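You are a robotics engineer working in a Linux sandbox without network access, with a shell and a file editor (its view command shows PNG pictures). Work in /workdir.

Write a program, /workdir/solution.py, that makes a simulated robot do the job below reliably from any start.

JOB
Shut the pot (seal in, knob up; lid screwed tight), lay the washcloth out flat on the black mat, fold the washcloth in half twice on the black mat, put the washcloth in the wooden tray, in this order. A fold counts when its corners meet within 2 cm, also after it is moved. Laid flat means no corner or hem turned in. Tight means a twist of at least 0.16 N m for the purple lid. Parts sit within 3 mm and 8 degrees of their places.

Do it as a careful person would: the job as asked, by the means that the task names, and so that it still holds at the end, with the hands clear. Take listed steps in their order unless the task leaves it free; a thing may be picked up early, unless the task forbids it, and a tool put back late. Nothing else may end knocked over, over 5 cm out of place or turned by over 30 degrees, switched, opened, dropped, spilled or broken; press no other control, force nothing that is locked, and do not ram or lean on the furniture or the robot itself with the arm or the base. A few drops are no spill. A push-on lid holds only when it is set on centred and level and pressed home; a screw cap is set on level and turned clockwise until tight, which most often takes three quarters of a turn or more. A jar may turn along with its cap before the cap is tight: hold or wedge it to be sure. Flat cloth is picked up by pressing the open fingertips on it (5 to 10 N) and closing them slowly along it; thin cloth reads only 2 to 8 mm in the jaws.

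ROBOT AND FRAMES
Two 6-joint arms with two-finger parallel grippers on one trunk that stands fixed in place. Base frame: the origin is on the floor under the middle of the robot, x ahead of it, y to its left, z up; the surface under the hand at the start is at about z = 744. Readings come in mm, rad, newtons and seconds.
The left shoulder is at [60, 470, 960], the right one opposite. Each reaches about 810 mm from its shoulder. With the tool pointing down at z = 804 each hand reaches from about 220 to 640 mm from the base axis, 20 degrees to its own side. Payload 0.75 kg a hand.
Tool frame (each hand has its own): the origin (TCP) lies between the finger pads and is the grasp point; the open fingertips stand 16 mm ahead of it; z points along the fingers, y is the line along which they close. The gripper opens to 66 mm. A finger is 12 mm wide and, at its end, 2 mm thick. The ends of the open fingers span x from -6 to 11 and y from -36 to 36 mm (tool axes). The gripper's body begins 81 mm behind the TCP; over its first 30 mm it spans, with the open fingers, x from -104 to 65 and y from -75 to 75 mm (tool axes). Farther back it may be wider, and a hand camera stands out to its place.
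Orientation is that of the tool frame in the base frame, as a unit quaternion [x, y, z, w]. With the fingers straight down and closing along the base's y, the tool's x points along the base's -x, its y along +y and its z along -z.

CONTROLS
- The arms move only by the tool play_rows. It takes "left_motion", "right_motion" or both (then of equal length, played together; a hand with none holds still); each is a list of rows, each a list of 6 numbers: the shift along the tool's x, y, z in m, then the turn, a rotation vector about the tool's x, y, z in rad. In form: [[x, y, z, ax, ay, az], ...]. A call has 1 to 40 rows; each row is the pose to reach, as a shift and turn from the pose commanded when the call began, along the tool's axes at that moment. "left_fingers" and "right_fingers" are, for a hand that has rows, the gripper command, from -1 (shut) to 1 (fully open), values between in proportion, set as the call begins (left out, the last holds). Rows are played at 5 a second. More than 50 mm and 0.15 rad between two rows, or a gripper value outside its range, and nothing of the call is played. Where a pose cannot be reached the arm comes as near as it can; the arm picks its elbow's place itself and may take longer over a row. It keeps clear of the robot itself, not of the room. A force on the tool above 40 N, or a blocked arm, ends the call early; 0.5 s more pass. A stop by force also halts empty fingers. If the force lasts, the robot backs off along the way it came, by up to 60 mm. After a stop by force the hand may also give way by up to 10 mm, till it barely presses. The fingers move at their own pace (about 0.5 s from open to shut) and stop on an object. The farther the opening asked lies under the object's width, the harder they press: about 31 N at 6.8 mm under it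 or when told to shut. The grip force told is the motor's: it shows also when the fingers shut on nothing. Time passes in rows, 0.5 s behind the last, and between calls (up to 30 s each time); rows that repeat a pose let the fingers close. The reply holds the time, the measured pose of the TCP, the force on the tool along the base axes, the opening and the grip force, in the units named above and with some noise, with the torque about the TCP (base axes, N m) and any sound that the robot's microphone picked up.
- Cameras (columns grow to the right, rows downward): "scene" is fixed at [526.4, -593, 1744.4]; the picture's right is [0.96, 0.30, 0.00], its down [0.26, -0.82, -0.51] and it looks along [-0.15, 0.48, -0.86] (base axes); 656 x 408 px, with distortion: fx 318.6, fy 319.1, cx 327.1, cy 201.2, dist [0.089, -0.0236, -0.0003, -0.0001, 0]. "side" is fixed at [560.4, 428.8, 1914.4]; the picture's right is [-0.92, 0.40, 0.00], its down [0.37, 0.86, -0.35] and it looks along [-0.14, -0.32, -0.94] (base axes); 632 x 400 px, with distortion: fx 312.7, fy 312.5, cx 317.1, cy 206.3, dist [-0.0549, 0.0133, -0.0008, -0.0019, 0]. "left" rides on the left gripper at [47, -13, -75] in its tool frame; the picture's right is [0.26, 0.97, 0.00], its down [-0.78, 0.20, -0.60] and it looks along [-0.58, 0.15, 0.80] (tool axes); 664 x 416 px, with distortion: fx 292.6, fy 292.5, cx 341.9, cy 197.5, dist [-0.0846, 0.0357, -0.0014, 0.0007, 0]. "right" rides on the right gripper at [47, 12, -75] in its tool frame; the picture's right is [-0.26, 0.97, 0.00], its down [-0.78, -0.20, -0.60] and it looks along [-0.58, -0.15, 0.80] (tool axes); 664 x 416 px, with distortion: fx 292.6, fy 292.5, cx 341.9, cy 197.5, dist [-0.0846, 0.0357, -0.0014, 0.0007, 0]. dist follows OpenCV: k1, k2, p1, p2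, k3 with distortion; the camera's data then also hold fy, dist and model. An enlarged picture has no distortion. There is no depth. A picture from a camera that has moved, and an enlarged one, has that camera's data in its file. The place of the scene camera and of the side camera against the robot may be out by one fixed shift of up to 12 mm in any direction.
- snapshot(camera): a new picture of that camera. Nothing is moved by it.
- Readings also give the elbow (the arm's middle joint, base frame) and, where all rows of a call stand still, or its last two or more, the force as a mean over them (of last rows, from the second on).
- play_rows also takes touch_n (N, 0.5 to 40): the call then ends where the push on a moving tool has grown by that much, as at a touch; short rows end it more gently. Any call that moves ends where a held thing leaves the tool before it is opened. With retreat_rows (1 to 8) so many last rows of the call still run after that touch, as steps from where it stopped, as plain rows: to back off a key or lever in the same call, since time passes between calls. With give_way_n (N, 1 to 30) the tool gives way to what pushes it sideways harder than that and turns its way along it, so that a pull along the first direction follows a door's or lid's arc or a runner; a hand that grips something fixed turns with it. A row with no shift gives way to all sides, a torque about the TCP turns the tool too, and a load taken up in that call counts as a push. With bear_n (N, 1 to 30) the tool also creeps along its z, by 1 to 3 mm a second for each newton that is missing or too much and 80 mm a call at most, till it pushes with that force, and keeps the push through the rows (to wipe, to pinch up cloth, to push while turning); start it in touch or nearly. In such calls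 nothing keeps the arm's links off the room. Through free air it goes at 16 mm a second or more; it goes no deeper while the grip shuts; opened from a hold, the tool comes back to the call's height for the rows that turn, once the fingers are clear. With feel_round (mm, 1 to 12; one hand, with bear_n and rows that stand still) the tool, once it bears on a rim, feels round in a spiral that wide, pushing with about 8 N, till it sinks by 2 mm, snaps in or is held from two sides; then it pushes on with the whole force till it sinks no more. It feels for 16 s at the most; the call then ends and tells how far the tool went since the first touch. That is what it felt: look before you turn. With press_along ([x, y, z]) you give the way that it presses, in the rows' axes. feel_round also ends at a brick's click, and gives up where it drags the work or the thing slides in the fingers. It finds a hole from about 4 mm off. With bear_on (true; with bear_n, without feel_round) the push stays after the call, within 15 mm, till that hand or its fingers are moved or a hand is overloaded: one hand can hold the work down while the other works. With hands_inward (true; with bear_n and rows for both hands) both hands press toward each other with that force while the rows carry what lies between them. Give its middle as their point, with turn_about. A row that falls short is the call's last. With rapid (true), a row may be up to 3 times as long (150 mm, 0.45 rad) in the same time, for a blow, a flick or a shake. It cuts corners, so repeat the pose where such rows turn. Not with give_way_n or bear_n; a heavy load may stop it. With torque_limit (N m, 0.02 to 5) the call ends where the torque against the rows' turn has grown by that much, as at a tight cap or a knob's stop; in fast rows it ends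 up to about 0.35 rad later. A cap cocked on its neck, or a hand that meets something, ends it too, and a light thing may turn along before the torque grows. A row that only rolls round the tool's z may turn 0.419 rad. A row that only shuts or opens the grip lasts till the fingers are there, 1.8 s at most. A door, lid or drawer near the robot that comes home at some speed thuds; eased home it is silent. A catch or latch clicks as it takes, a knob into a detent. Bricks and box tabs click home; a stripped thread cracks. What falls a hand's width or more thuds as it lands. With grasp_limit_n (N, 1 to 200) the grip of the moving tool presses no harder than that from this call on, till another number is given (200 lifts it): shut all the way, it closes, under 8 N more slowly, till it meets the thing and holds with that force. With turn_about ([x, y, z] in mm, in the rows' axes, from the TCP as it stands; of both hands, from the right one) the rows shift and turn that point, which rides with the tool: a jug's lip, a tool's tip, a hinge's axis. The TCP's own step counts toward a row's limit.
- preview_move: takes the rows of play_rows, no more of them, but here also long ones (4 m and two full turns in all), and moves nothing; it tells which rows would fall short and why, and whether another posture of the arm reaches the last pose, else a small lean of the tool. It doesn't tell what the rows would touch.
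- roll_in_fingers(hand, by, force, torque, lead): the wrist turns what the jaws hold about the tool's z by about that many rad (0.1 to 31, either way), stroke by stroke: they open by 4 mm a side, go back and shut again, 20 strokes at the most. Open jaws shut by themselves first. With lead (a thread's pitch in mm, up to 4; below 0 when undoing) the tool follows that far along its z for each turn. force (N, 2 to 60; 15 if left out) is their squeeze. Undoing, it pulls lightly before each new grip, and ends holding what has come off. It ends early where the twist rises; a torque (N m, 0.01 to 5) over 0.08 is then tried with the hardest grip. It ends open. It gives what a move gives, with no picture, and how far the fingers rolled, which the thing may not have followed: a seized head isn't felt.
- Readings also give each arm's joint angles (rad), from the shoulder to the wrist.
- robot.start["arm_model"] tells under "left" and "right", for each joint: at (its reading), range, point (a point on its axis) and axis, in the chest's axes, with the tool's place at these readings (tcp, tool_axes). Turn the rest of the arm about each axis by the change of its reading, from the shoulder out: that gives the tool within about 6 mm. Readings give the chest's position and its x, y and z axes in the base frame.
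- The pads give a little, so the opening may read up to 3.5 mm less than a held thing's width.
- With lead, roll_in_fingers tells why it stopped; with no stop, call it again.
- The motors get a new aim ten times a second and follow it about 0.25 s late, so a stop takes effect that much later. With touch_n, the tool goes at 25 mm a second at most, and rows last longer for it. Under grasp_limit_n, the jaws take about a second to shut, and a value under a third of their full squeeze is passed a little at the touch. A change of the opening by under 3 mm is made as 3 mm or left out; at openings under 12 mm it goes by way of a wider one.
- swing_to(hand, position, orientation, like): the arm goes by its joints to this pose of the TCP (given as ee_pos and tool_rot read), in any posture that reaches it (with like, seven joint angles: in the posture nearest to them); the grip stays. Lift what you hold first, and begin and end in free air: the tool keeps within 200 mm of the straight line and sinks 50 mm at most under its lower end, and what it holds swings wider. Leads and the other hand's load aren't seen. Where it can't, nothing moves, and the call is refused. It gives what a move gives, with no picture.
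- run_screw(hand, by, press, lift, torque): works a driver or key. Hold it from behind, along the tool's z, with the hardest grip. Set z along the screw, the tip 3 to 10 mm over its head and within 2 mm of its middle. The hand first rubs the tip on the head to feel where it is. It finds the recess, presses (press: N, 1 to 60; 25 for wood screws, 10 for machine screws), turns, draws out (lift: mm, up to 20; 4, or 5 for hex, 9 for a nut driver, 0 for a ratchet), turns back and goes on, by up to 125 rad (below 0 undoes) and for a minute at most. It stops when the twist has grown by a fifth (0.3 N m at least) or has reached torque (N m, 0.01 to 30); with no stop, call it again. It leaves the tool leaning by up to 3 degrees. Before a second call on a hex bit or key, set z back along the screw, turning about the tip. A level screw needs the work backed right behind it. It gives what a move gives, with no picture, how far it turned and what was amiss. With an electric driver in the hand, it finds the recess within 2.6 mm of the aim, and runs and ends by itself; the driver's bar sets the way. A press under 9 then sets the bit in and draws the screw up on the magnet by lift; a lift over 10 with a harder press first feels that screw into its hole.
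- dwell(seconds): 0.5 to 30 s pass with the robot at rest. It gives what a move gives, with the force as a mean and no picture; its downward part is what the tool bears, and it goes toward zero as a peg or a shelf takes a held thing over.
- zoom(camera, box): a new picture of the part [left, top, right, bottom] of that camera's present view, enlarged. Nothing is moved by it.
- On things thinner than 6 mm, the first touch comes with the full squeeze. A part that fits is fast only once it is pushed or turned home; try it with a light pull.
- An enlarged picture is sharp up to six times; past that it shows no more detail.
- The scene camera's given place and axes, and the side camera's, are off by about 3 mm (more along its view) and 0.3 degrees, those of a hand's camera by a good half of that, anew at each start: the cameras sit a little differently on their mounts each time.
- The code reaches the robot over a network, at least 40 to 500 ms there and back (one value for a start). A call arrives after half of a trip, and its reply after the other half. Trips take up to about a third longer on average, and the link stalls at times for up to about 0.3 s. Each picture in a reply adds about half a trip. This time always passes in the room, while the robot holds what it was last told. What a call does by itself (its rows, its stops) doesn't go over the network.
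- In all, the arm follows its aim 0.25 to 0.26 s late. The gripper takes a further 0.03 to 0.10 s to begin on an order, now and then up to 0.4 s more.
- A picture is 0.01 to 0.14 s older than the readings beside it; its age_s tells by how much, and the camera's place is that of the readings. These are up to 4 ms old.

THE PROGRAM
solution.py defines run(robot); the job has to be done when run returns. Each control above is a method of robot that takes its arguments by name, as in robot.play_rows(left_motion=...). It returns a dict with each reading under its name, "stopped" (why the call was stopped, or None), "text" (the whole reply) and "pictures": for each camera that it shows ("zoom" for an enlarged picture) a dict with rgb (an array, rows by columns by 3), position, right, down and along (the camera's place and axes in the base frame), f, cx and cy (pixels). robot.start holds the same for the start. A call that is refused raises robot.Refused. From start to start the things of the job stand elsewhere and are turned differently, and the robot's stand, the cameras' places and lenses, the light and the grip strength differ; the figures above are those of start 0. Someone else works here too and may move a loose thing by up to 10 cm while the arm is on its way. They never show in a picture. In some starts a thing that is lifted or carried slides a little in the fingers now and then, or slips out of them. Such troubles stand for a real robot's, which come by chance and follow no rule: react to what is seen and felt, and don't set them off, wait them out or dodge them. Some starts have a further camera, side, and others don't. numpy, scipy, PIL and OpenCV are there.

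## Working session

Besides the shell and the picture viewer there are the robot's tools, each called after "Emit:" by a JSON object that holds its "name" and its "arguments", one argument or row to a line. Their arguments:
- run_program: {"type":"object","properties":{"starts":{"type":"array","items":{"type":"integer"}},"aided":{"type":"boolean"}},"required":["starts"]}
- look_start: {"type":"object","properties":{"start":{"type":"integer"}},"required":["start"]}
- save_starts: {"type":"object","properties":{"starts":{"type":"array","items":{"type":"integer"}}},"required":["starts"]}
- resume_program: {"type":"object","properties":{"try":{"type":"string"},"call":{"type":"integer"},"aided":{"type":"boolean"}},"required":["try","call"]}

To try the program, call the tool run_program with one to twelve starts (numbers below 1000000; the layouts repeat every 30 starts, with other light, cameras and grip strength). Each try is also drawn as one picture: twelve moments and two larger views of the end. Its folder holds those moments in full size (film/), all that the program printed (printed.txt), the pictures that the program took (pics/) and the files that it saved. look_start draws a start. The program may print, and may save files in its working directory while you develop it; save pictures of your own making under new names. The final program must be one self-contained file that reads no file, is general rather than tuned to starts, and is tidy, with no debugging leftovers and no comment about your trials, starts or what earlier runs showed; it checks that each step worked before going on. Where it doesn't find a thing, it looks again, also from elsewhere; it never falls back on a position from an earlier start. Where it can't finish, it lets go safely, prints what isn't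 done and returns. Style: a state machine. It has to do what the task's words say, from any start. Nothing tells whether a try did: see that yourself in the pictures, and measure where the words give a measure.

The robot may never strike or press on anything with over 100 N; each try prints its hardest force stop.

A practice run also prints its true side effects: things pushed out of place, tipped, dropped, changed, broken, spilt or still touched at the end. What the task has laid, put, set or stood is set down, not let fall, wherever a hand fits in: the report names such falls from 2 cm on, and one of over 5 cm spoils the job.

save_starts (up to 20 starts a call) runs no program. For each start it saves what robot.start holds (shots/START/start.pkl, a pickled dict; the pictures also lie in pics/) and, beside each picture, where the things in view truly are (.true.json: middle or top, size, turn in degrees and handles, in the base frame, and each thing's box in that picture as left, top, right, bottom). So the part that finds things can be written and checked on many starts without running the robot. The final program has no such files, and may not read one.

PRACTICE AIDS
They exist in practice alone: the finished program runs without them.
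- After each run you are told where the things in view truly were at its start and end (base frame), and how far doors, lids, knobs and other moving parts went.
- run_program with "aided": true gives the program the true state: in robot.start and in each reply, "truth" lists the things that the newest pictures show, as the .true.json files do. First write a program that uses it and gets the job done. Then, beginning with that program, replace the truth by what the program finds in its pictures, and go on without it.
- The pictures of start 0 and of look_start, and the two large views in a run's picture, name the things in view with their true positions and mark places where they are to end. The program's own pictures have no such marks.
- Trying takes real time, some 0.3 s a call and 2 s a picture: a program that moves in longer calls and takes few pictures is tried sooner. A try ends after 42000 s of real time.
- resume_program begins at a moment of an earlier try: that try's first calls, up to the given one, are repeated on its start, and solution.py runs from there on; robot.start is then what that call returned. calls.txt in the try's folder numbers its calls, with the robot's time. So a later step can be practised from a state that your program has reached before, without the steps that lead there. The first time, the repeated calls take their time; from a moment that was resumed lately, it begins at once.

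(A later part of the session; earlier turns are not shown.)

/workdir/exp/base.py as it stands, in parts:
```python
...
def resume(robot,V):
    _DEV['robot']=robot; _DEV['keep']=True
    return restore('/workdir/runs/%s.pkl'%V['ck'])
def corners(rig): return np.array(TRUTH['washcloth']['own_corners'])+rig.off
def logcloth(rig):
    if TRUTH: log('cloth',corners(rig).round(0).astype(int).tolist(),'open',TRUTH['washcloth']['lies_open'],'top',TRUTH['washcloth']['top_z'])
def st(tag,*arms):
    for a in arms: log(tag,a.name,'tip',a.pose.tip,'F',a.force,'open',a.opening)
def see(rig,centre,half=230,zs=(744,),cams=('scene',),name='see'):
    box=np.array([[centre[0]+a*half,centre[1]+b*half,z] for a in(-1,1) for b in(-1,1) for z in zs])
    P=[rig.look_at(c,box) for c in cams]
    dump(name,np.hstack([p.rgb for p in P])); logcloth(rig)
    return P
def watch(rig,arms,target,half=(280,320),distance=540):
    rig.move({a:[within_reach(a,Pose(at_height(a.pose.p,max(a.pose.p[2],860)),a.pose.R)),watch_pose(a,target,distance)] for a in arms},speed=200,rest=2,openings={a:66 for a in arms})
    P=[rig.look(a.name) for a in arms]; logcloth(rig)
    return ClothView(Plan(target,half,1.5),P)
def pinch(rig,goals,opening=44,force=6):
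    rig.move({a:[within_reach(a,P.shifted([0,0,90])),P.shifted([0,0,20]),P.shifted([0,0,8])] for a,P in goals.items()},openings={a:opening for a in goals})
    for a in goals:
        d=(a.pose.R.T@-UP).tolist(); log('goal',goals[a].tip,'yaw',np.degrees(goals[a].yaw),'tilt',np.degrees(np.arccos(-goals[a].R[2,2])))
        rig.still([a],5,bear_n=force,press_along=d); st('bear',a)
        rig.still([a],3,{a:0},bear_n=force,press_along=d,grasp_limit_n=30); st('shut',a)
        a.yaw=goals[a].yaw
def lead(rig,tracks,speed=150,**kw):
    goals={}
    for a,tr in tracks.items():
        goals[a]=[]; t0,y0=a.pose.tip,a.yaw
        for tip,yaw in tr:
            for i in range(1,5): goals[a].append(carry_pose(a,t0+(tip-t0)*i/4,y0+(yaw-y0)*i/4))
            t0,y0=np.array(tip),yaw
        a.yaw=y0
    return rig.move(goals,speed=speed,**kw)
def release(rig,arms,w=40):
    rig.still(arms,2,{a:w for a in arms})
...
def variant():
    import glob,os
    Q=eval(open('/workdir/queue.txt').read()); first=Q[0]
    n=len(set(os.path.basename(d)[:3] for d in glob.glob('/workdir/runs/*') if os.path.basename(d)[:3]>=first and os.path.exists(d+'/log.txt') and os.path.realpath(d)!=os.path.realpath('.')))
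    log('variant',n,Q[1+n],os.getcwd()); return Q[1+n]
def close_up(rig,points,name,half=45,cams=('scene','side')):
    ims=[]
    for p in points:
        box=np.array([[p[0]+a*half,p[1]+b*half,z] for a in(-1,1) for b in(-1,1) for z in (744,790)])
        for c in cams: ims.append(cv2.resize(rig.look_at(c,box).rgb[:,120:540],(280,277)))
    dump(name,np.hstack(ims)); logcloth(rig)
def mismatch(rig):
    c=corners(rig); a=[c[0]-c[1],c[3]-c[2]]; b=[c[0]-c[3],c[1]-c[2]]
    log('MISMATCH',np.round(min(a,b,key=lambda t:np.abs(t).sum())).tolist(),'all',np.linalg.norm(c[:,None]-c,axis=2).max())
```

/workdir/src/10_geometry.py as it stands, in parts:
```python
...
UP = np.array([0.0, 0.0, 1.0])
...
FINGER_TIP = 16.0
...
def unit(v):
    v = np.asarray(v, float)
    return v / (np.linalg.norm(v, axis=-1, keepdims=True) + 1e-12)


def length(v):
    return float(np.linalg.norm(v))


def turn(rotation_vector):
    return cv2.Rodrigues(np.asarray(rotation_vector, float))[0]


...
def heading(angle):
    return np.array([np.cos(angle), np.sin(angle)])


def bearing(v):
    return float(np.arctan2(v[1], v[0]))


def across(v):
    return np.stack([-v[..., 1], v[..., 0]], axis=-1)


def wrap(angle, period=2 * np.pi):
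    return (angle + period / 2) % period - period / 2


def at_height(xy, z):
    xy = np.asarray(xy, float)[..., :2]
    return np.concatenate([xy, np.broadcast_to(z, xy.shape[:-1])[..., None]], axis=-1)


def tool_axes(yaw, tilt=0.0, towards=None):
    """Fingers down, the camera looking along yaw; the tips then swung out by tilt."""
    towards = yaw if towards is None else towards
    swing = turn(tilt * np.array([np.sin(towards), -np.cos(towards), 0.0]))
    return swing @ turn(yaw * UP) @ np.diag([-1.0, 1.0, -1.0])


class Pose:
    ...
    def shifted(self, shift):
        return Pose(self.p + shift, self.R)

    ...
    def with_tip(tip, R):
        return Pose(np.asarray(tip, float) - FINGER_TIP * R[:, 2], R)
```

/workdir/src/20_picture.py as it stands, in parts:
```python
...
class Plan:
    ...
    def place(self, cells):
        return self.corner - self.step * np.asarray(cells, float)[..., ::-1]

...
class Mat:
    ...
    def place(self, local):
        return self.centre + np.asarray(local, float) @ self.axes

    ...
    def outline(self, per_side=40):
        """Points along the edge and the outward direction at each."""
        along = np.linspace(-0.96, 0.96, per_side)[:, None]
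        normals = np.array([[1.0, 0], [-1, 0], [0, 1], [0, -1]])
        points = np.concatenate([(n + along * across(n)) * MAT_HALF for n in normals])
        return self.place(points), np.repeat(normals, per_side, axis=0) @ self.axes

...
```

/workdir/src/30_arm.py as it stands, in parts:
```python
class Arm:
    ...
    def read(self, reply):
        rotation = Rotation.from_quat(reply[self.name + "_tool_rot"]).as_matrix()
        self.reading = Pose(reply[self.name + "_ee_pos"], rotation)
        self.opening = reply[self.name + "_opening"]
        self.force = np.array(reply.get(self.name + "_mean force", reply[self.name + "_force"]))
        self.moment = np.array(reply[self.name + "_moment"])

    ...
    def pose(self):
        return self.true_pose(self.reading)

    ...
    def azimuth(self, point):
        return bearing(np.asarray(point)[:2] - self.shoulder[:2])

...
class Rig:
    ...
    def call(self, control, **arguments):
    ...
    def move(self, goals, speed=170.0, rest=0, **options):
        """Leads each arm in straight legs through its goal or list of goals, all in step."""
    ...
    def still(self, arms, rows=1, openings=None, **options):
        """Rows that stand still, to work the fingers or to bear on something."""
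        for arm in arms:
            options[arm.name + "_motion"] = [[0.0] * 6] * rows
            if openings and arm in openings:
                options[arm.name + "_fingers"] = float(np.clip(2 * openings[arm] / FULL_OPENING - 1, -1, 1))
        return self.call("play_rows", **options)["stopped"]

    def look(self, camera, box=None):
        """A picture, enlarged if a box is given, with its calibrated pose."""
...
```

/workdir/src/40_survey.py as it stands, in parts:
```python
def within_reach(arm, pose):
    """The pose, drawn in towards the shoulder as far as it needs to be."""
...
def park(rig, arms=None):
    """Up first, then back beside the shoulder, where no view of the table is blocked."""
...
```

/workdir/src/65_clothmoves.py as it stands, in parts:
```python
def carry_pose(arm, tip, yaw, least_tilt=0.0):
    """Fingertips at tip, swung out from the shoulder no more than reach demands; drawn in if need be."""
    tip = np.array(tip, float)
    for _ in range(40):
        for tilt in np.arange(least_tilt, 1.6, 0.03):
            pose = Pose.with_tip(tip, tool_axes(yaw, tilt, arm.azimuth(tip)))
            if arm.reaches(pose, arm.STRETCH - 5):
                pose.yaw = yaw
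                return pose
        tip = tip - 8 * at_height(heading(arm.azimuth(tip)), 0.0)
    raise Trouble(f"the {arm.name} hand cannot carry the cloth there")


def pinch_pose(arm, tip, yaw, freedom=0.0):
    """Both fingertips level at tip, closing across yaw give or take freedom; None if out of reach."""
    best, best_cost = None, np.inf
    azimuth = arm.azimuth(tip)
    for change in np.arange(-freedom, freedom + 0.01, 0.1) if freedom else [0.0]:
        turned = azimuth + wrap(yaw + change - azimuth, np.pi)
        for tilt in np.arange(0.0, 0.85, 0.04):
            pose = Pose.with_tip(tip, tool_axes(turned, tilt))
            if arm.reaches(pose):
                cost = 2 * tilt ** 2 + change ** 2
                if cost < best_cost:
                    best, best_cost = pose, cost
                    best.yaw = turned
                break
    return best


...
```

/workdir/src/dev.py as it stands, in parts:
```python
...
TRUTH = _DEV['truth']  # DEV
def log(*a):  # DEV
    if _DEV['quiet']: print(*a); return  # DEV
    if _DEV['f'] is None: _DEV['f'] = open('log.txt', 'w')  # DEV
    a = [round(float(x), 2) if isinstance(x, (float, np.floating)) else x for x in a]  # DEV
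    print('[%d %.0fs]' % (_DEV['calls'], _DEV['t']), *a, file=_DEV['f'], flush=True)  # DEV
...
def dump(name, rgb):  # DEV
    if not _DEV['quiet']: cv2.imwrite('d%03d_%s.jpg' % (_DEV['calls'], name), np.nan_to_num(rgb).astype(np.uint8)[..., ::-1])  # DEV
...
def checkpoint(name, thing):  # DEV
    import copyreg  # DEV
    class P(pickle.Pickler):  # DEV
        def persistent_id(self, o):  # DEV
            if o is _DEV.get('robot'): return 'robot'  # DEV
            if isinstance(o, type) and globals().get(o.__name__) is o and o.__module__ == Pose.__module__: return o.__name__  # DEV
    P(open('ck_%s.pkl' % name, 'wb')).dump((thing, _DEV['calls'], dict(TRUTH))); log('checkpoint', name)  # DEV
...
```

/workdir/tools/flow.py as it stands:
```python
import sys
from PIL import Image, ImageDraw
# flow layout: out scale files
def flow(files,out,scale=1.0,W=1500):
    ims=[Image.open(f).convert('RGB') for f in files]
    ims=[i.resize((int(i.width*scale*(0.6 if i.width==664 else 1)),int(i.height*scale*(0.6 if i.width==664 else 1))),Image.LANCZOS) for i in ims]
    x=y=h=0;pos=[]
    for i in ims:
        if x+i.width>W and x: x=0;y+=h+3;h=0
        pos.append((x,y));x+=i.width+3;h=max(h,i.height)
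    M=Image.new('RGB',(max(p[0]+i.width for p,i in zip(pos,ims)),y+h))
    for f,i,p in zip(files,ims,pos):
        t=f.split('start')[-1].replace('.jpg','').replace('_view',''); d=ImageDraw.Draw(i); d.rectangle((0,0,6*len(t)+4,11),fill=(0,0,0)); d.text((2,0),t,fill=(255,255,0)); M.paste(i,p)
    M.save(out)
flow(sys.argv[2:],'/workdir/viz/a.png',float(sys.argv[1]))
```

View /workdir/viz/a.png

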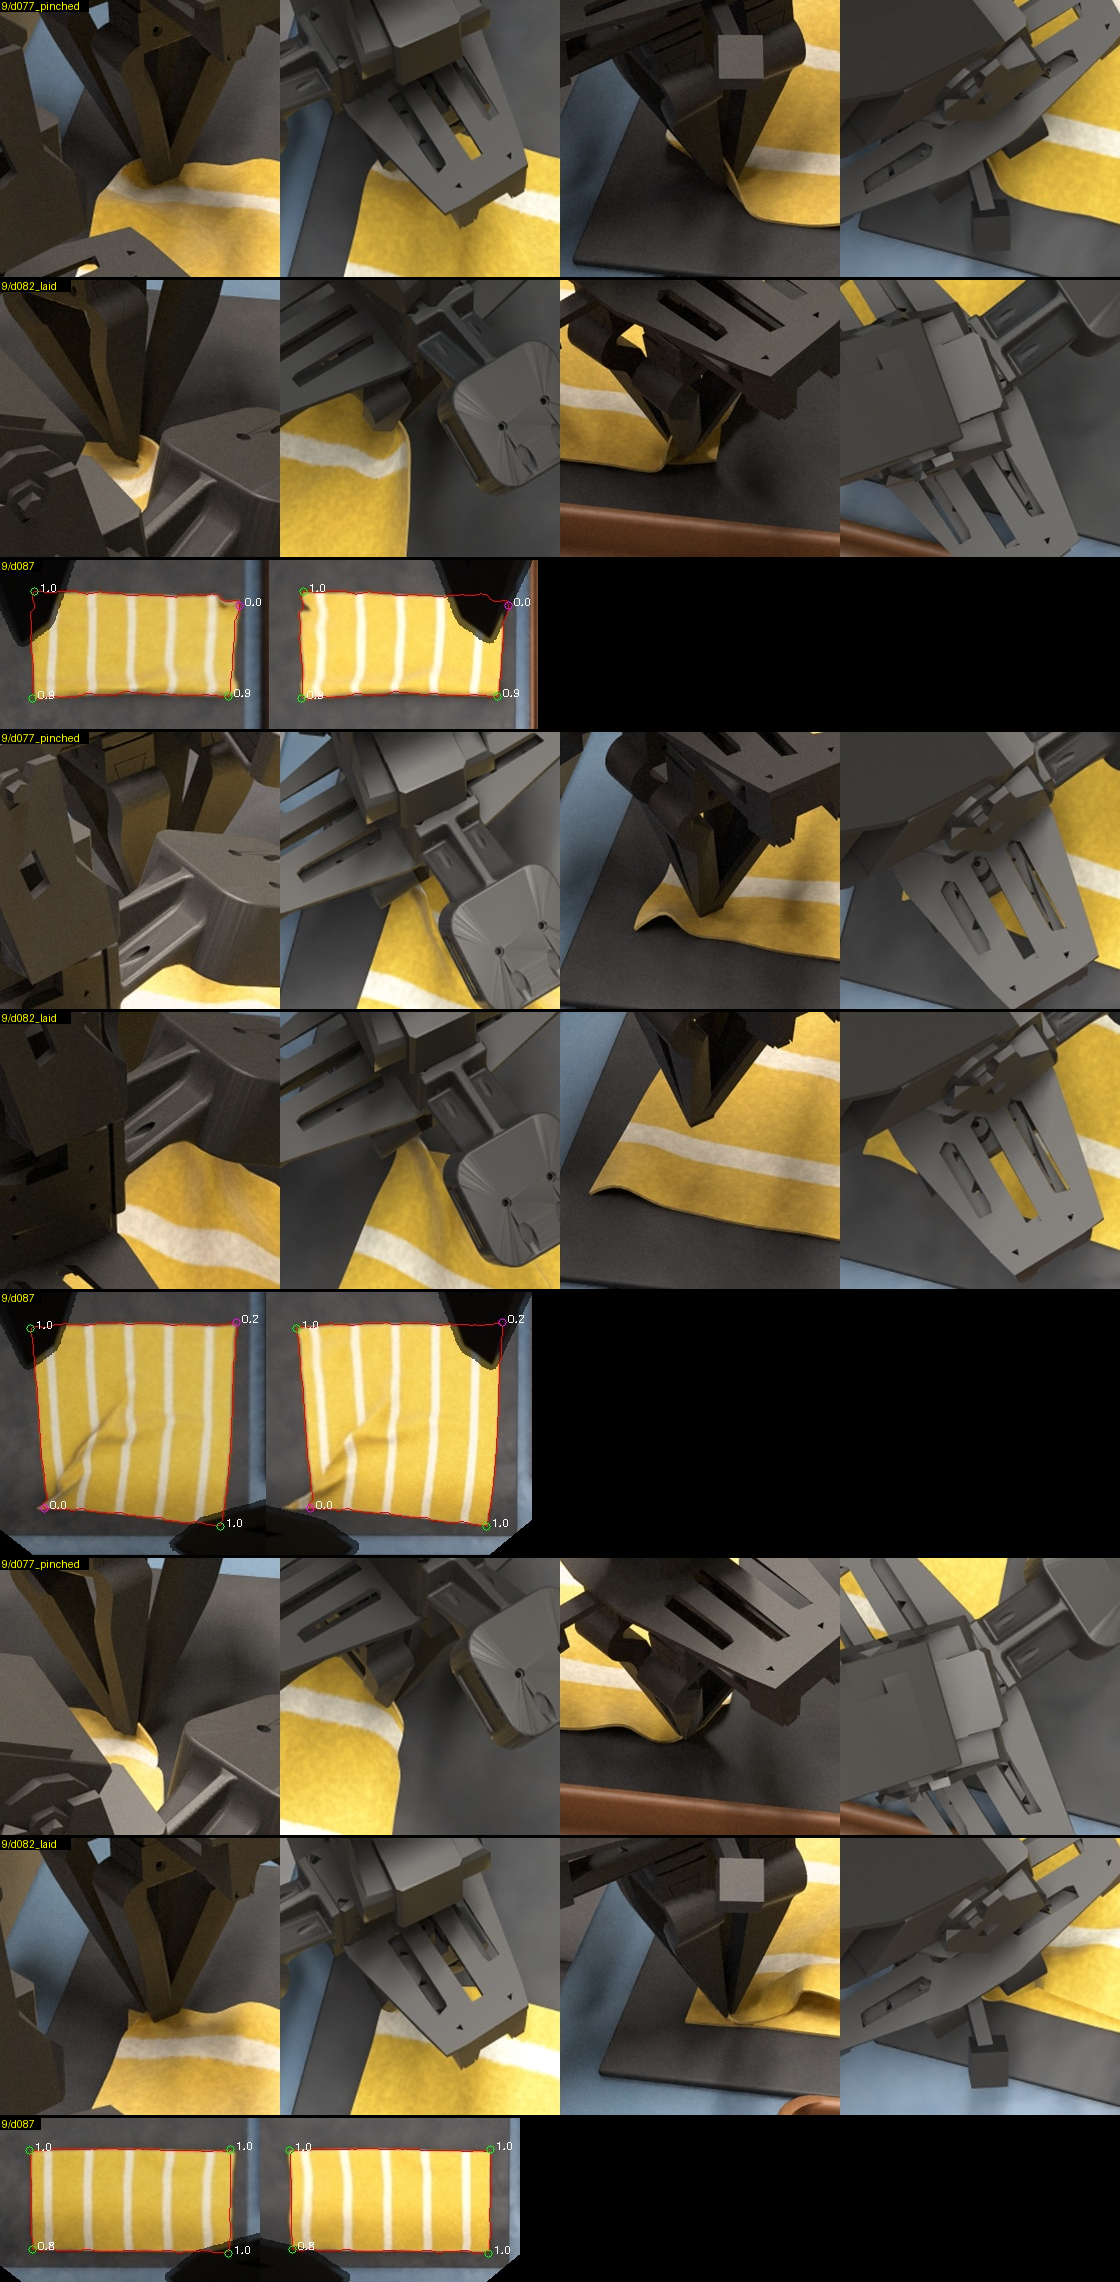

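```bash
cd /workdir
python3 - <<'E'
p='/workdir/src/65_clothmoves.py'; s=open(p).read()
s=s.replace('''def carry_pose(''','''def nip_offset(axes):
    """From the TCP to where the fingertips meet the table: their lower corner if the hand leans."""
    lean = np.clip(-axes[2, 0] / 0.25, 0, 1)
    return axes @ [2.5 + 7 * lean, 0, FINGER_TIP]


def nip_pose(nip, axes):
    return Pose(nip - nip_offset(axes), axes)


def nip_of(pose):
    return pose.p + nip_offset(pose.R)


def carry_pose(''',1)
s=s.replace("pose = Pose.with_tip(tip, tool_axes(yaw, tilt, arm.azimuth(tip)))","pose = nip_pose(tip, tool_axes(yaw, tilt, arm.azimuth(tip)))")
s=s.replace("pose = Pose.with_tip(tip, tool_axes(turned, tilt))","pose = nip_pose(tip, tool_axes(turned, tilt))")
open(p,'w').write(s)
p='/workdir/exp/base.py'; s=open(p).read()
s=s.replace("t0,y0=a.pose.tip,a.yaw","t0,y0=nip_of(a.pose),a.yaw").replace("'tip',a.pose.tip","'nip',nip_of(a.pose)").replace("goals[a].tip","nip_of(goals[a])")
s+='''def arc(a,e,y1,h):
    s=nip_of(a.pose); tr=[]
    for u in np.linspace(0,np.pi,7)[1:]:
        k=(1-np.cos(u))/2; tr.append((s+(e-s)*k+UP*h*np.sin(u),a.yaw+(y1-a.yaw)*k))
    return tr
def extreme(v,d): return v.outline[np.argmax(v.outline@np.array(d,float))]
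'''
open(p,'w').write(s)
E
cat > exp/f2.py <<'E'
def main(robot):
    V=variant(); rig,mat=resume(robot,V); L,R=rig.arms
    v=watch(rig,[L,R],mat.place([-110,-40])); u=V['u']
    p=extreme(v,[-1,1])*(1-u)+extreme(v,[1,1])*u
    pinch(rig,{L:pinch_pose(L,at_height(p+[0,-V['inset']],745),0,0.3)},opening=V['w'])
    close_up(rig,[L.pose.tip],'pinched')
    s=nip_of(L.pose); lead(rig,{L:[(s+[0,10,12],L.yaw),(s+[0,V['pull'],25],L.yaw)]},speed=100,rest=1)
    v=watch(rig,[R],mat.place([-110,-70]))
    e=at_height(extreme(v,[-1,-1])*(1-u)+extreme(v,[1,-1])*u+[0,V['end']],756)
    tr=arc(L,e,0,V['h'])
    lead(rig,{L:tr[:3]},speed=120); see(rig,e+[0,150,0],130,(744,880),name='mid')
    lead(rig,{L:tr[3:]},speed=100,rest=2); st('end',L); log('e',e)
    close_up(rig,[L.pose.tip],'laid',90)
    release(rig,[L],26); rig.move({L:L.pose.shifted([0,0,50])},speed=80)
    v=watch(rig,[L,R],mat.place([-110,-20])); mismatch(rig)
    checkpoint('fold2',(rig,mat))
    # to the tray
    u=V['u2']; p=extreme(v,[-1,-1])*(1-u)+extreme(v,[-1,1])*u; park(rig,[L])
    pinch(rig,{R:pinch_pose(R,at_height(p+[V['inset2'],0],745),np.pi/2,0.3)},opening=V['w2'])
    close_up(rig,[R.pose.tip],'pinched')
    T=np.array(TRUTH['cloth tray']['top'])+rig.off; s=nip_of(R.pose); y=R.yaw; dy=[0,(u-.5)*140,0]
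    lead(rig,{R:[(s+[40,0,90],y),(s+[80,0,200],y),(T+dy+[120,0,200],y),(T+dy+[120,0,165],y)]},speed=120,rest=2); see(rig,T+[100,0,0],130,(744,950),name='hang')
    lead(rig,{R:[(T+dy+[50,0,115],y),(T+dy+[-50,0,35],y),(T+dy+[-75,0,8],y)]},speed=100,rest=1)
    release(rig,[R],26); rig.move({R:R.pose.shifted([0,0,50])},speed=80)
    v=watch(rig,[R],T[:2],distance=400); mismatch(rig); close_up(rig,[T],'end',110)
E
./mk exp/base.py exp/f2.py; cat > queue.txt <<'E'
['015',
 dict(ck='014_start9/ck_fold1',u=0.5,inset=10,w=40,pull=70,end=6,h=105,u2=0.5,inset2=12,w2=48),
 dict(ck='014_start9/ck_fold1',u=0.3,inset=12,w=44,pull=70,end=8,h=105,u2=0.3,inset2=12,w2=48),
]
E
```

```text
(no output)
```

Emit:
{"name": "resume_program", "arguments": {
  "try": "014_start9",
  "call": 87,
  "aided": true
}}

```text
start 9: the program ran to its end; ended at 253 s after 36 calls; force stops 0; side effects: none; picture: runs/015_start9/film.png
truly, at the start (base frame, mm): body butter pot middle [306.0, 319.0, 766.0], turned -93.0 degrees; white seal middle [394.0, 351.0, 746.0], turned 6.0 degrees; purple lid middle [368.0, 487.0, 750.0], turned 169.0 degrees; washcloth middle [550.0, 413.0, 762.0], its own corners [[563.0, 410.0, 741.0], [593.0, 322.0, 746.0], [496.0, 465.0, 741.0], [568.0, 547.0, 744.0]], 24% lying open; black mat top [490.0, 50.0, 744.0], turned -90.0 degrees; cloth tray top [534.0, -301.0, 746.0], turned -90.0 degrees
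truly, at the end (base frame, mm): body butter pot middle [306.0, 319.0, 766.0], turned -93.0 degrees; white seal middle [394.0, 351.0, 746.0], turned 6.0 degrees; purple lid middle [368.0, 487.0, 750.0], turned 169.0 degrees; washcloth middle [529.0, -275.0, 761.0], its own corners [[589.0, -292.0, 747.0], [553.0, -246.0, 747.0], [424.0, -331.0, 747.0], [488.0, -320.0, 747.0]], 26% lying open; black mat top [490.0, 50.0, 744.0], turned -90.0 degrees; cloth tray top [534.0, -301.0, 746.0], turned -90.0 degrees; wooden tray middle [534.0, -301.0, 754.0], turned -90.0 degrees
```

Emit:
{"name": "resume_program", "arguments": {
  "try": "014_start9",
  "call": 87,
  "aided": true
}}

```text
start 9: the program ran to its end; ended at 249 s after 36 calls; force stops 0; side effects: none; picture: runs/016_start9/film.png
truly, at the start (base frame, mm): body butter pot middle [306.0, 319.0, 766.0], turned -93.0 degrees; white seal middle [394.0, 351.0, 746.0], turned 6.0 degrees; purple lid middle [368.0, 487.0, 750.0], turned 169.0 degrees; washcloth middle [550.0, 413.0, 762.0], its own corners [[563.0, 410.0, 741.0], [593.0, 322.0, 746.0], [496.0, 465.0, 741.0], [568.0, 547.0, 744.0]], 24% lying open; black mat top [490.0, 50.0, 744.0], turned -90.0 degrees; cloth tray top [534.0, -301.0, 746.0], turned -90.0 degrees
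truly, at the end (base frame, mm): body butter pot middle [306.0, 319.0, 766.0], turned -93.0 degrees; white seal middle [394.0, 351.0, 746.0], turned 6.0 degrees; purple lid middle [368.0, 487.0, 750.0], turned 169.0 degrees; washcloth middle [546.0, -283.0, 760.0], its own corners [[536.0, -317.0, 747.0], [515.0, -266.0, 751.0], [452.0, -359.0, 756.0], [439.0, -376.0, 757.0]], 28% lying open; black mat top [490.0, 50.0, 744.0], turned -90.0 degrees; cloth tray top [534.0, -301.0, 746.0], turned -90.0 degrees; wooden tray middle [534.0, -301.0, 754.0], turned -90.0 degrees
```

```bash
cd /workdir && for r in runs/01[56]_start9; do grep -v -e 'view area' -e bear $r/log.txt | cut -c1-200; done; python3 tools/flow.py 0.85 $(for r in runs/01[56]_start9; do ls $r/d*.jpg | tail -n +2; done)
```

```text
[0 0s] variant 0 {'ck': '014_start9/ck_fold1', 'u': 0.5, 'inset': 10, 'w': 40, 'pull': 70, 'end': 6, 'h': 105, 'u2': 0.5, 'inset2': 12, 'w2': 48} /workdir/runs/015_start9
[90 186s] cloth [[309, -138, 747], [309, -140, 745], [310, 153, 749], [310, 149, 753]] open 0.5 top 755.0
[91 191s] goal [382.9 143.9 745. ] yaw 0.0 tilt 0.0
[93 194s] shut left nip [380.4 137.7 747. ] F [-2.6  0.4  8.4] open 2.2
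[95 194s] cloth [[301, -124, 745], [309, -139, 745], [314, 156, 745], [317, 163, 749]] open 0.47 top 763.0
[98 199s] cloth [[307, -53, 745], [323, -74, 745], [317, 224, 748], [327, 236, 754]] open 0.48 top 786.0
[100 203s] cloth [[307, -51, 745], [323, -72, 745], [342, 122, 854], [348, 120, 859]] open 0.3 top 887.0
[101 207s] end left nip [387.6 -66.7 756.2] F [-1.1  0.9  3.8] open 2.2
[101 207s] e [387.8 -63.6 756. ]
[103 207s] cloth [[306, -50, 745], [323, -72, 745], [337, -38, 761], [335, -51, 770]] open 0.24 top 796.0
[108 219s] cloth [[306, -50, 745], [323, -72, 745], [339, -94, 756], [334, -111, 753]] open 0.28 top 780.0
[108 219s] MISMATCH [[-17.0, 22.0, 0.0], [-5.0, -17.0, -3.0]] all 67.59
[108 219s] checkpoint fold2
[110 226s] goal [333.2 -24.7 745. ] yaw 90.0 tilt 0.0
[112 231s] shut right nip [337.8 -27.1 748.6] F [ 1.8  0.5 10.3] open 6.6
[114 231s] cloth [[306, -50, 745], [323, -72, 745], [327, -92, 760], [331, -109, 760]] open 0.27 top 777.0
[116 240s] cloth [[627, -286, 747], [576, -247, 747], [667, -359, 899], [670, -364, 873]] open 0.22 top 921.0
[121 252s] cloth [[592, -296, 747], [556, -250, 747], [427, -335, 747], [491, -324, 747]] open 0.26 top 787.0
[121 252s] MISMATCH [[36.0, -46.0, 0.0], [64.0, 11.0, 0.0]] all 169.55
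[123 252s] cloth [[592, -296, 747], [556, -250, 747], [427, -335, 747], [491, -324, 747]] open 0.26 top 787.0
[123 252s] real seconds 338.92
[0 0s] variant 1 {'ck': '014_start9/ck_fold1', 'u': 0.3, 'inset': 12, 'w': 44, 'pull': 70, 'end': 8, 'h': 105, 'u2': 0.3, 'inset2': 12, 'w2': 48} /workdir/runs/016_start9
[90 186s] cloth [[309, -138, 747], [309, -140, 745], [310, 153, 749], [310, 149, 753]] open 0.5 top 755.0
[91 191s] goal [354.1 141.9 745. ] yaw -0.0 tilt 0.0
[93 194s] shut left nip [357.2 136.4 746.8] F [ 0.1 -0.7  8.9] open 9.0
[95 194s] cloth [[296, -125, 745], [309, -139, 745], [317, 152, 758], [320, 156, 761]] open 0.5 top 764.0
[98 199s] cloth [[283, -52, 745], [308, -76, 745], [315, 218, 766], [324, 230, 768]] open 0.49 top 789.0
[100 203s] cloth [[283, -51, 745], [308, -76, 745], [313, 90, 868], [320, 100, 873]] open 0.33 top 883.0
[101 207s] end left nip [346.  -68.6 756.1] F [ 0.5 -0.2  2.7] open 2.7
[101 207s] e [344.5 -66.6 756. ]
[103 207s] cloth [[283, -50, 745], [308, -76, 745], [310, -75, 751], [305, -61, 755]] open 0.24 top 784.0
[108 215s] cloth [[283, -50, 745], [307, -76, 745], [311, -82, 750], [315, -104, 762]] open 0.25 top 784.0
[108 215s] MISMATCH [[-24.0, 26.0, 0.0], [4.0, -22.0, 12.0]] all 65.03
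[108 215s] checkpoint fold2
[110 222s] goal [317.2 -50.  745. ] yaw 90.0 tilt 0.0
[112 226s] shut right nip [318.6 -52.  749.9] F [ 0.3 -0.7  9. ] open 3.2
[114 226s] cloth [[282, -50, 745], [307, -76, 745], [313, -82, 762], [309, -97, 770]] open 0.25 top 781.0
[116 236s] cloth [[553, -318, 752], [531, -268, 757], [648, -360, 910], [660, -378, 913]] open 0.23 top 920.0
[121 247s] cloth [[539, -321, 747], [518, -270, 751], [455, -363, 756], [442, -380, 757]] open 0.28 top 798.0
[121 247s] MISMATCH [[21.0, -51.0, -4.0], [-13.0, -17.0, 1.0]] all 133.84
[123 247s] cloth [[539, -321, 747], [518, -270, 751], [455, -363, 756], [442, -380, 757]] open 0.28 top 798.0
[123 247s] real seconds 223.2
```

View /workdir/viz/a.png

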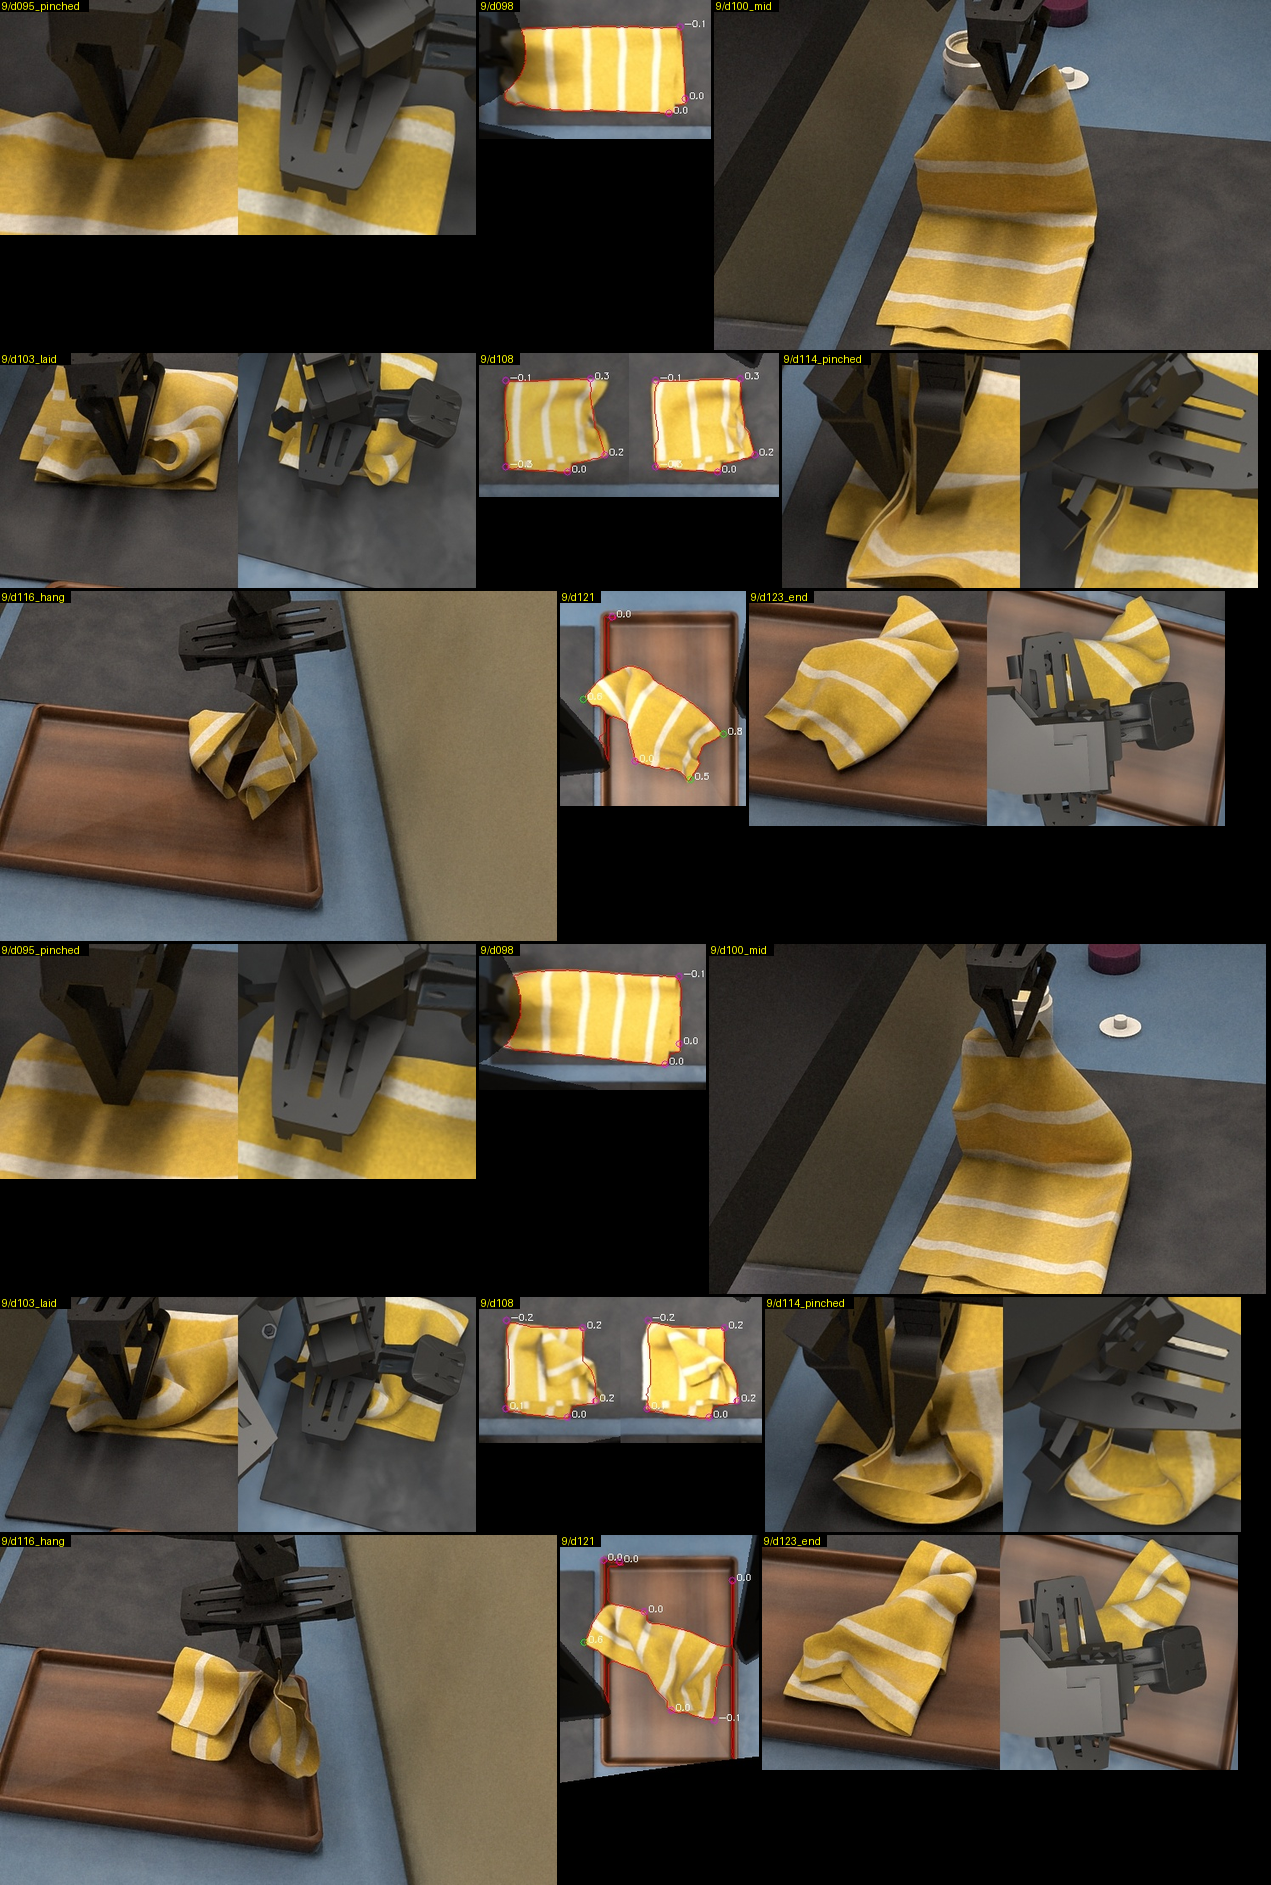

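```bash
cd /workdir
cat >> exp/base.py <<'E'
def scoop(rig,a,corner,inward,deep=24,out=10,roll=0.1,force=4,freedom=0.3,step=6,z=746):
    """inner finger stays deep inside corner"""
    w=deep+out; I=corner+deep*inward
    P=pinch_pose(a,at_height(I,z),bearing(inward)+np.pi/2,freedom); c=across(heading(P.yaw)); c=c*np.sign(c@inward); a.yaw=P.yaw
    axes=turn(roll*at_height(-across(c),0.))@P.R
    def at(w,z): return Pose(at_height(I-c*w/2,z)-nip_offset(P.R)+FINGER_TIP*(P.R[:,2]-axes[:,2]),axes)
    G=at(w,z); nip=lambda: a.pose.tip+nip_offset(P.R)-FINGER_TIP*P.R[:,2]
    rig.move({a:[within_reach(a,G.shifted([0,0,70])),G.shifted([0,0,25]),G.shifted([0,0,10])]},openings={a:w},rest=1)
    log('scoop',a.name,'I',I,'yaw',np.degrees(P.yaw),'tilt',np.degrees(np.arccos(-P.R[2,2])),'err',nip()[:2]-(I-c*w/2),nip()[2])
    d=(a.pose.R.T@-UP).tolist()
    rig.still([a],5,bear_n=force,press_along=d)
    tr=[]
    while True:
        n=nip(); tr.append((round(a.opening),round((n[:2]+c*a.opening/2-I)@c,1),round((n[:2]-I)@across(c),1),round(n[2]-744,1),round(a.force[2])))
        if w==0: break
        w=w-step if w-step>=12 else 0
        e=np.clip((I-c*w/2-n[:2])@c,-3,9)*c
        row=np.r_[a.reading.R.T@at_height(e,0.)/1000,0,0,0].tolist()
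        rig.call('play_rows',**{a.name+'_motion':[row]*(1 if w else 3),a.name+'_fingers':2*w/66-1},bear_n=force,press_along=d,grasp_limit_n=30)
    log('  (open,inner drift,side,z,F)',[tuple(float(x) for x in t) for t in tr],a.opening)
def peek(rig,arms,name):
    dump(name,np.hstack([cv2.resize(rig.look(a.name).rgb,(498,312)) for a in arms])); logcloth(rig)
E
cat > exp/f3.py <<'E'
def main(robot):
    V=variant(); rig,mat=resume(robot,V); L,R=rig.arms
    v=watch(rig,[L,R],mat.place([-110,-40]))
    kw=V['kw']
    scoop(rig,R,extreme(v,[1,-1]),unit([-1,1]),**kw); logcloth(rig)
    scoop(rig,L,extreme(v,[-1,-1]),unit([1,1]),**kw)
    close_up(rig,[L.pose.tip,R.pose.tip],'pinched')
    W=length(nip_of(L.pose)-nip_of(R.pose)); log('W',W); yc=0; xn=mat.centre[0]-210
    m=(nip_of(L.pose)+nip_of(R.pose))/2; b0=bearing(nip_of(L.pose)-nip_of(R.pose)); Y0={a:a.yaw for a in rig.arms}; Y1={L:-np.pi/2,R:-np.radians(70)}
    def both(p,k): 
        b=b0+wrap(np.pi/2-b0)*k
        return {a:(np.array(p,float)+a.side*W/2*at_height(heading(b),0.),Y0[a]+(Y1[a]-Y0[a])*k) for a in rig.arms}
    def go(T,**kw):
        for a in rig.arms: a.least=0.0
        goals={a:[carry_pose(a,*t[a],least_tilt=0.45 if a is L else 0.25) for t in T] for a in rig.arms}
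        r=rig.move(goals,**kw)
        for a in rig.arms: a.yaw=T[-1][a][1]
    top=np.array([m[0],m[1]+150,744+320]); S=np.array([xn-20,yc,744+300])
    go([both(m+[0,20,60],0),both(m+[0,100,200],0),both(top,0)]+[both(top+(S-top)*k,k) for k in(.25,.5,.75,1)],speed=130,rest=3)
    see(rig,S,130,(744,1060),name='hang')
    go([both([xn+70,yc,744+235],1),both([xn+200,yc,744+140],1)],speed=110,rest=2)
    see(rig,[xn+100,0],130,(744,900),name='half'); peek(rig,rig.arms,'peek')
    C=corners(rig); lo=C[np.argsort(C[:,2])[:2]].mean(axis=0); log('tail',lo)
    e=np.array([lo[0]+V['end'],lo[1]-V['end']-W/2,744+12]); s=np.array([xn+200,yc,744+140])
    go([both(s+(e-s)*k+UP*h,1) for k,h in((.3,15),(.6,22),(.85,15),(1,0))],speed=100,rest=2); st('end',L,R)
    close_up(rig,[e+[60,0,0]],'laid',100)
    release(rig,rig.arms,26); rig.move({a:a.pose.shifted([0,0,50]) for a in rig.arms},speed=80)
    v=watch(rig,[L,R],mat.place([-110,-20])); mismatch(rig)
    checkpoint('fold2',(rig,mat))
E
./mk exp/base.py exp/f3.py; cat > queue.txt <<'E'
['017',
 dict(ck='014_start9/ck_fold1',end=14,kw=dict(deep=24,out=10,roll=0.1,force=4)),
]
E
```

```text
(no output)
```

Emit:
{"name": "resume_program", "arguments": {
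  "try": "014_start9",
  "call": 87,
  "aided": true
}}

```text
start 9: the program ran to its end; ended at 216 s after 25 calls; force stops 0; side effects: washcloth is still touched; picture: runs/017_start9/film.png
truly, at the start (base frame, mm): body butter pot middle [306.0, 319.0, 766.0], turned -93.0 degrees; white seal middle [394.0, 351.0, 746.0], turned 6.0 degrees; purple lid middle [368.0, 487.0, 750.0], turned 169.0 degrees; washcloth middle [550.0, 413.0, 762.0], its own corners [[563.0, 410.0, 741.0], [593.0, 322.0, 746.0], [496.0, 465.0, 741.0], [568.0, 547.0, 744.0]], 24% lying open; black mat top [490.0, 50.0, 744.0], turned -90.0 degrees; cloth tray top [534.0, -301.0, 746.0], turned -90.0 degrees
truly, at the end (base frame, mm): body butter pot middle [306.0, 319.0, 766.0], turned -93.0 degrees; white seal middle [394.0, 351.0, 746.0], turned 6.0 degrees; purple lid middle [368.0, 487.0, 750.0], turned 169.0 degrees; washcloth middle [377.0, 12.0, 750.0], its own corners [[341.0, -94.0, 784.0], [318.0, -124.0, 757.0], [307.0, 157.0, 749.0], [304.0, 144.0, 754.0]], 46% lying open; black mat top [490.0, 50.0, 744.0], turned -90.0 degrees; cloth tray top [534.0, -301.0, 746.0], turned -90.0 degrees; wooden tray middle [534.0, -301.0, 754.0], turned -90.0 degrees
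EXC
```

```bash
cd /workdir && for r in runs/017_start9; do grep -v -e 'view area' -e bear $r/log.txt | cut -c1-300; done; python3 tools/flow.py 1 $(for r in runs/017_start9; do ls $r/d*.jpg | tail -n +2; done)
```

```text
[0 0s] variant 0 {'ck': '014_start9/ck_fold1', 'end': 14, 'kw': {'deep': 24, 'out': 10, 'roll': 0.1, 'force': 4}} /workdir/runs/017_start9
[90 186s] cloth [[309, -138, 747], [309, -140, 745], [310, 153, 749], [310, 149, 753]] open 0.5 top 755.0
[91 191s] scoop right I [ 438.2 -123.5] yaw 45.0 tilt 0.0 err [-3.5  3.3] 755.45
[96 198s]   (open,inner drift,side,z,F) [(34.0, 3.8, 0.4, 2.8, 5.0), (28.0, -1.4, 0.3, 2.8, 11.0), (22.0, -5.1, 0.3, 2.2, 8.0), (16.0, -6.9, -0.1, 2.3, 9.0), (2.0, -5.5, -0.7, 3.1, 7.0)] 1.5
[96 198s] cloth [[316, -145, 749], [309, -140, 745], [310, 153, 749], [311, 145, 755]] open 0.5 top 755.0
[97 202s] scoop left I [ 324.2 -122.7] yaw -45.0 tilt 25.21 err [ 2. -1.] 757.03
[102 210s]   (open,inner drift,side,z,F) [(34.0, -1.0, -4.7, 3.1, 2.0), (28.0, -4.4, -5.2, 2.7, 4.0), (22.0, -6.4, -5.0, 2.5, 4.0), (15.0, -4.5, -4.5, 2.8, 6.0), (2.0, -3.9, -4.5, 3.4, 7.0)] 1.7
[106 210s] cloth [[332, -134, 757], [322, -124, 746], [310, 153, 749], [307, 140, 754]] open 0.49 top 758.0
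[106 210s] W 117.08
[107 213s]    told: {'left hand out of reach, approached as far as the arm can': 'row 2 (row 2: the arm would meet the other arm; short by 10.0 mm and 0.035 rad)'}
[108 213s] cloth [[345, -106, 770], [321, -128, 756], [310, 153, 749], [307, 140, 754]] open 0.46 top 791.0
[109 214s]    told: {'right hand out of reach, approached as far as the arm can': 'row 1 (row 1: the arm would meet the other arm; short by 12.0 mm and 0.105 rad)'}
[110 214s] cloth [[344, -98, 784], [321, -128, 757], [310, 153, 749], [307, 140, 754]] open 0.46 top 791.0
[112 214s] cloth [[344, -98, 784], [321, -128, 757], [310, 153, 749], [307, 140, 754]] open 0.46 top 791.0
[112 214s] tail [308.7 146.5 751.5]
[112 214s] Traceback (most recent call last):
  File "solution.py", line 886, in run
    try: main(robot)
         ~~~~^^^^^^^
  File "solution.py", line 955, in main
    go([both(s+(e-s)*k+UP*h,1) for k,h in((.3,15),(.6,22),(.85,15),(1,0))],speed=100,rest=2); st('end',L,R)
    ~~^^^^^^^^^^^^^^^^^^^^^^^^^^^^^^^^^^^^^^^^^^^^^^^^^^^^^^^^^^^^^^^^^^^^^^^^^^^^^^^^^^^^^^
  File "solution.py", line 945, in go
    goals={a:[carry_pose(a,*t[a],least_tilt=0.45 if a is L else 0.25) for t in T] for a in rig.arms}
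              ~~~~~~~~~~^^^^^^^^^^^^^^^^^^^^^^^^^^^^^^^^^^^^^^^^^^^^^
  File "solution.py", line 784, in carry_pose
    raise Trouble(f"the {arm.name} hand cannot carry the cloth there")
<run_path>.Trouble: the left hand cannot carry the cloth there

[112 214s] real seconds 136.2
```

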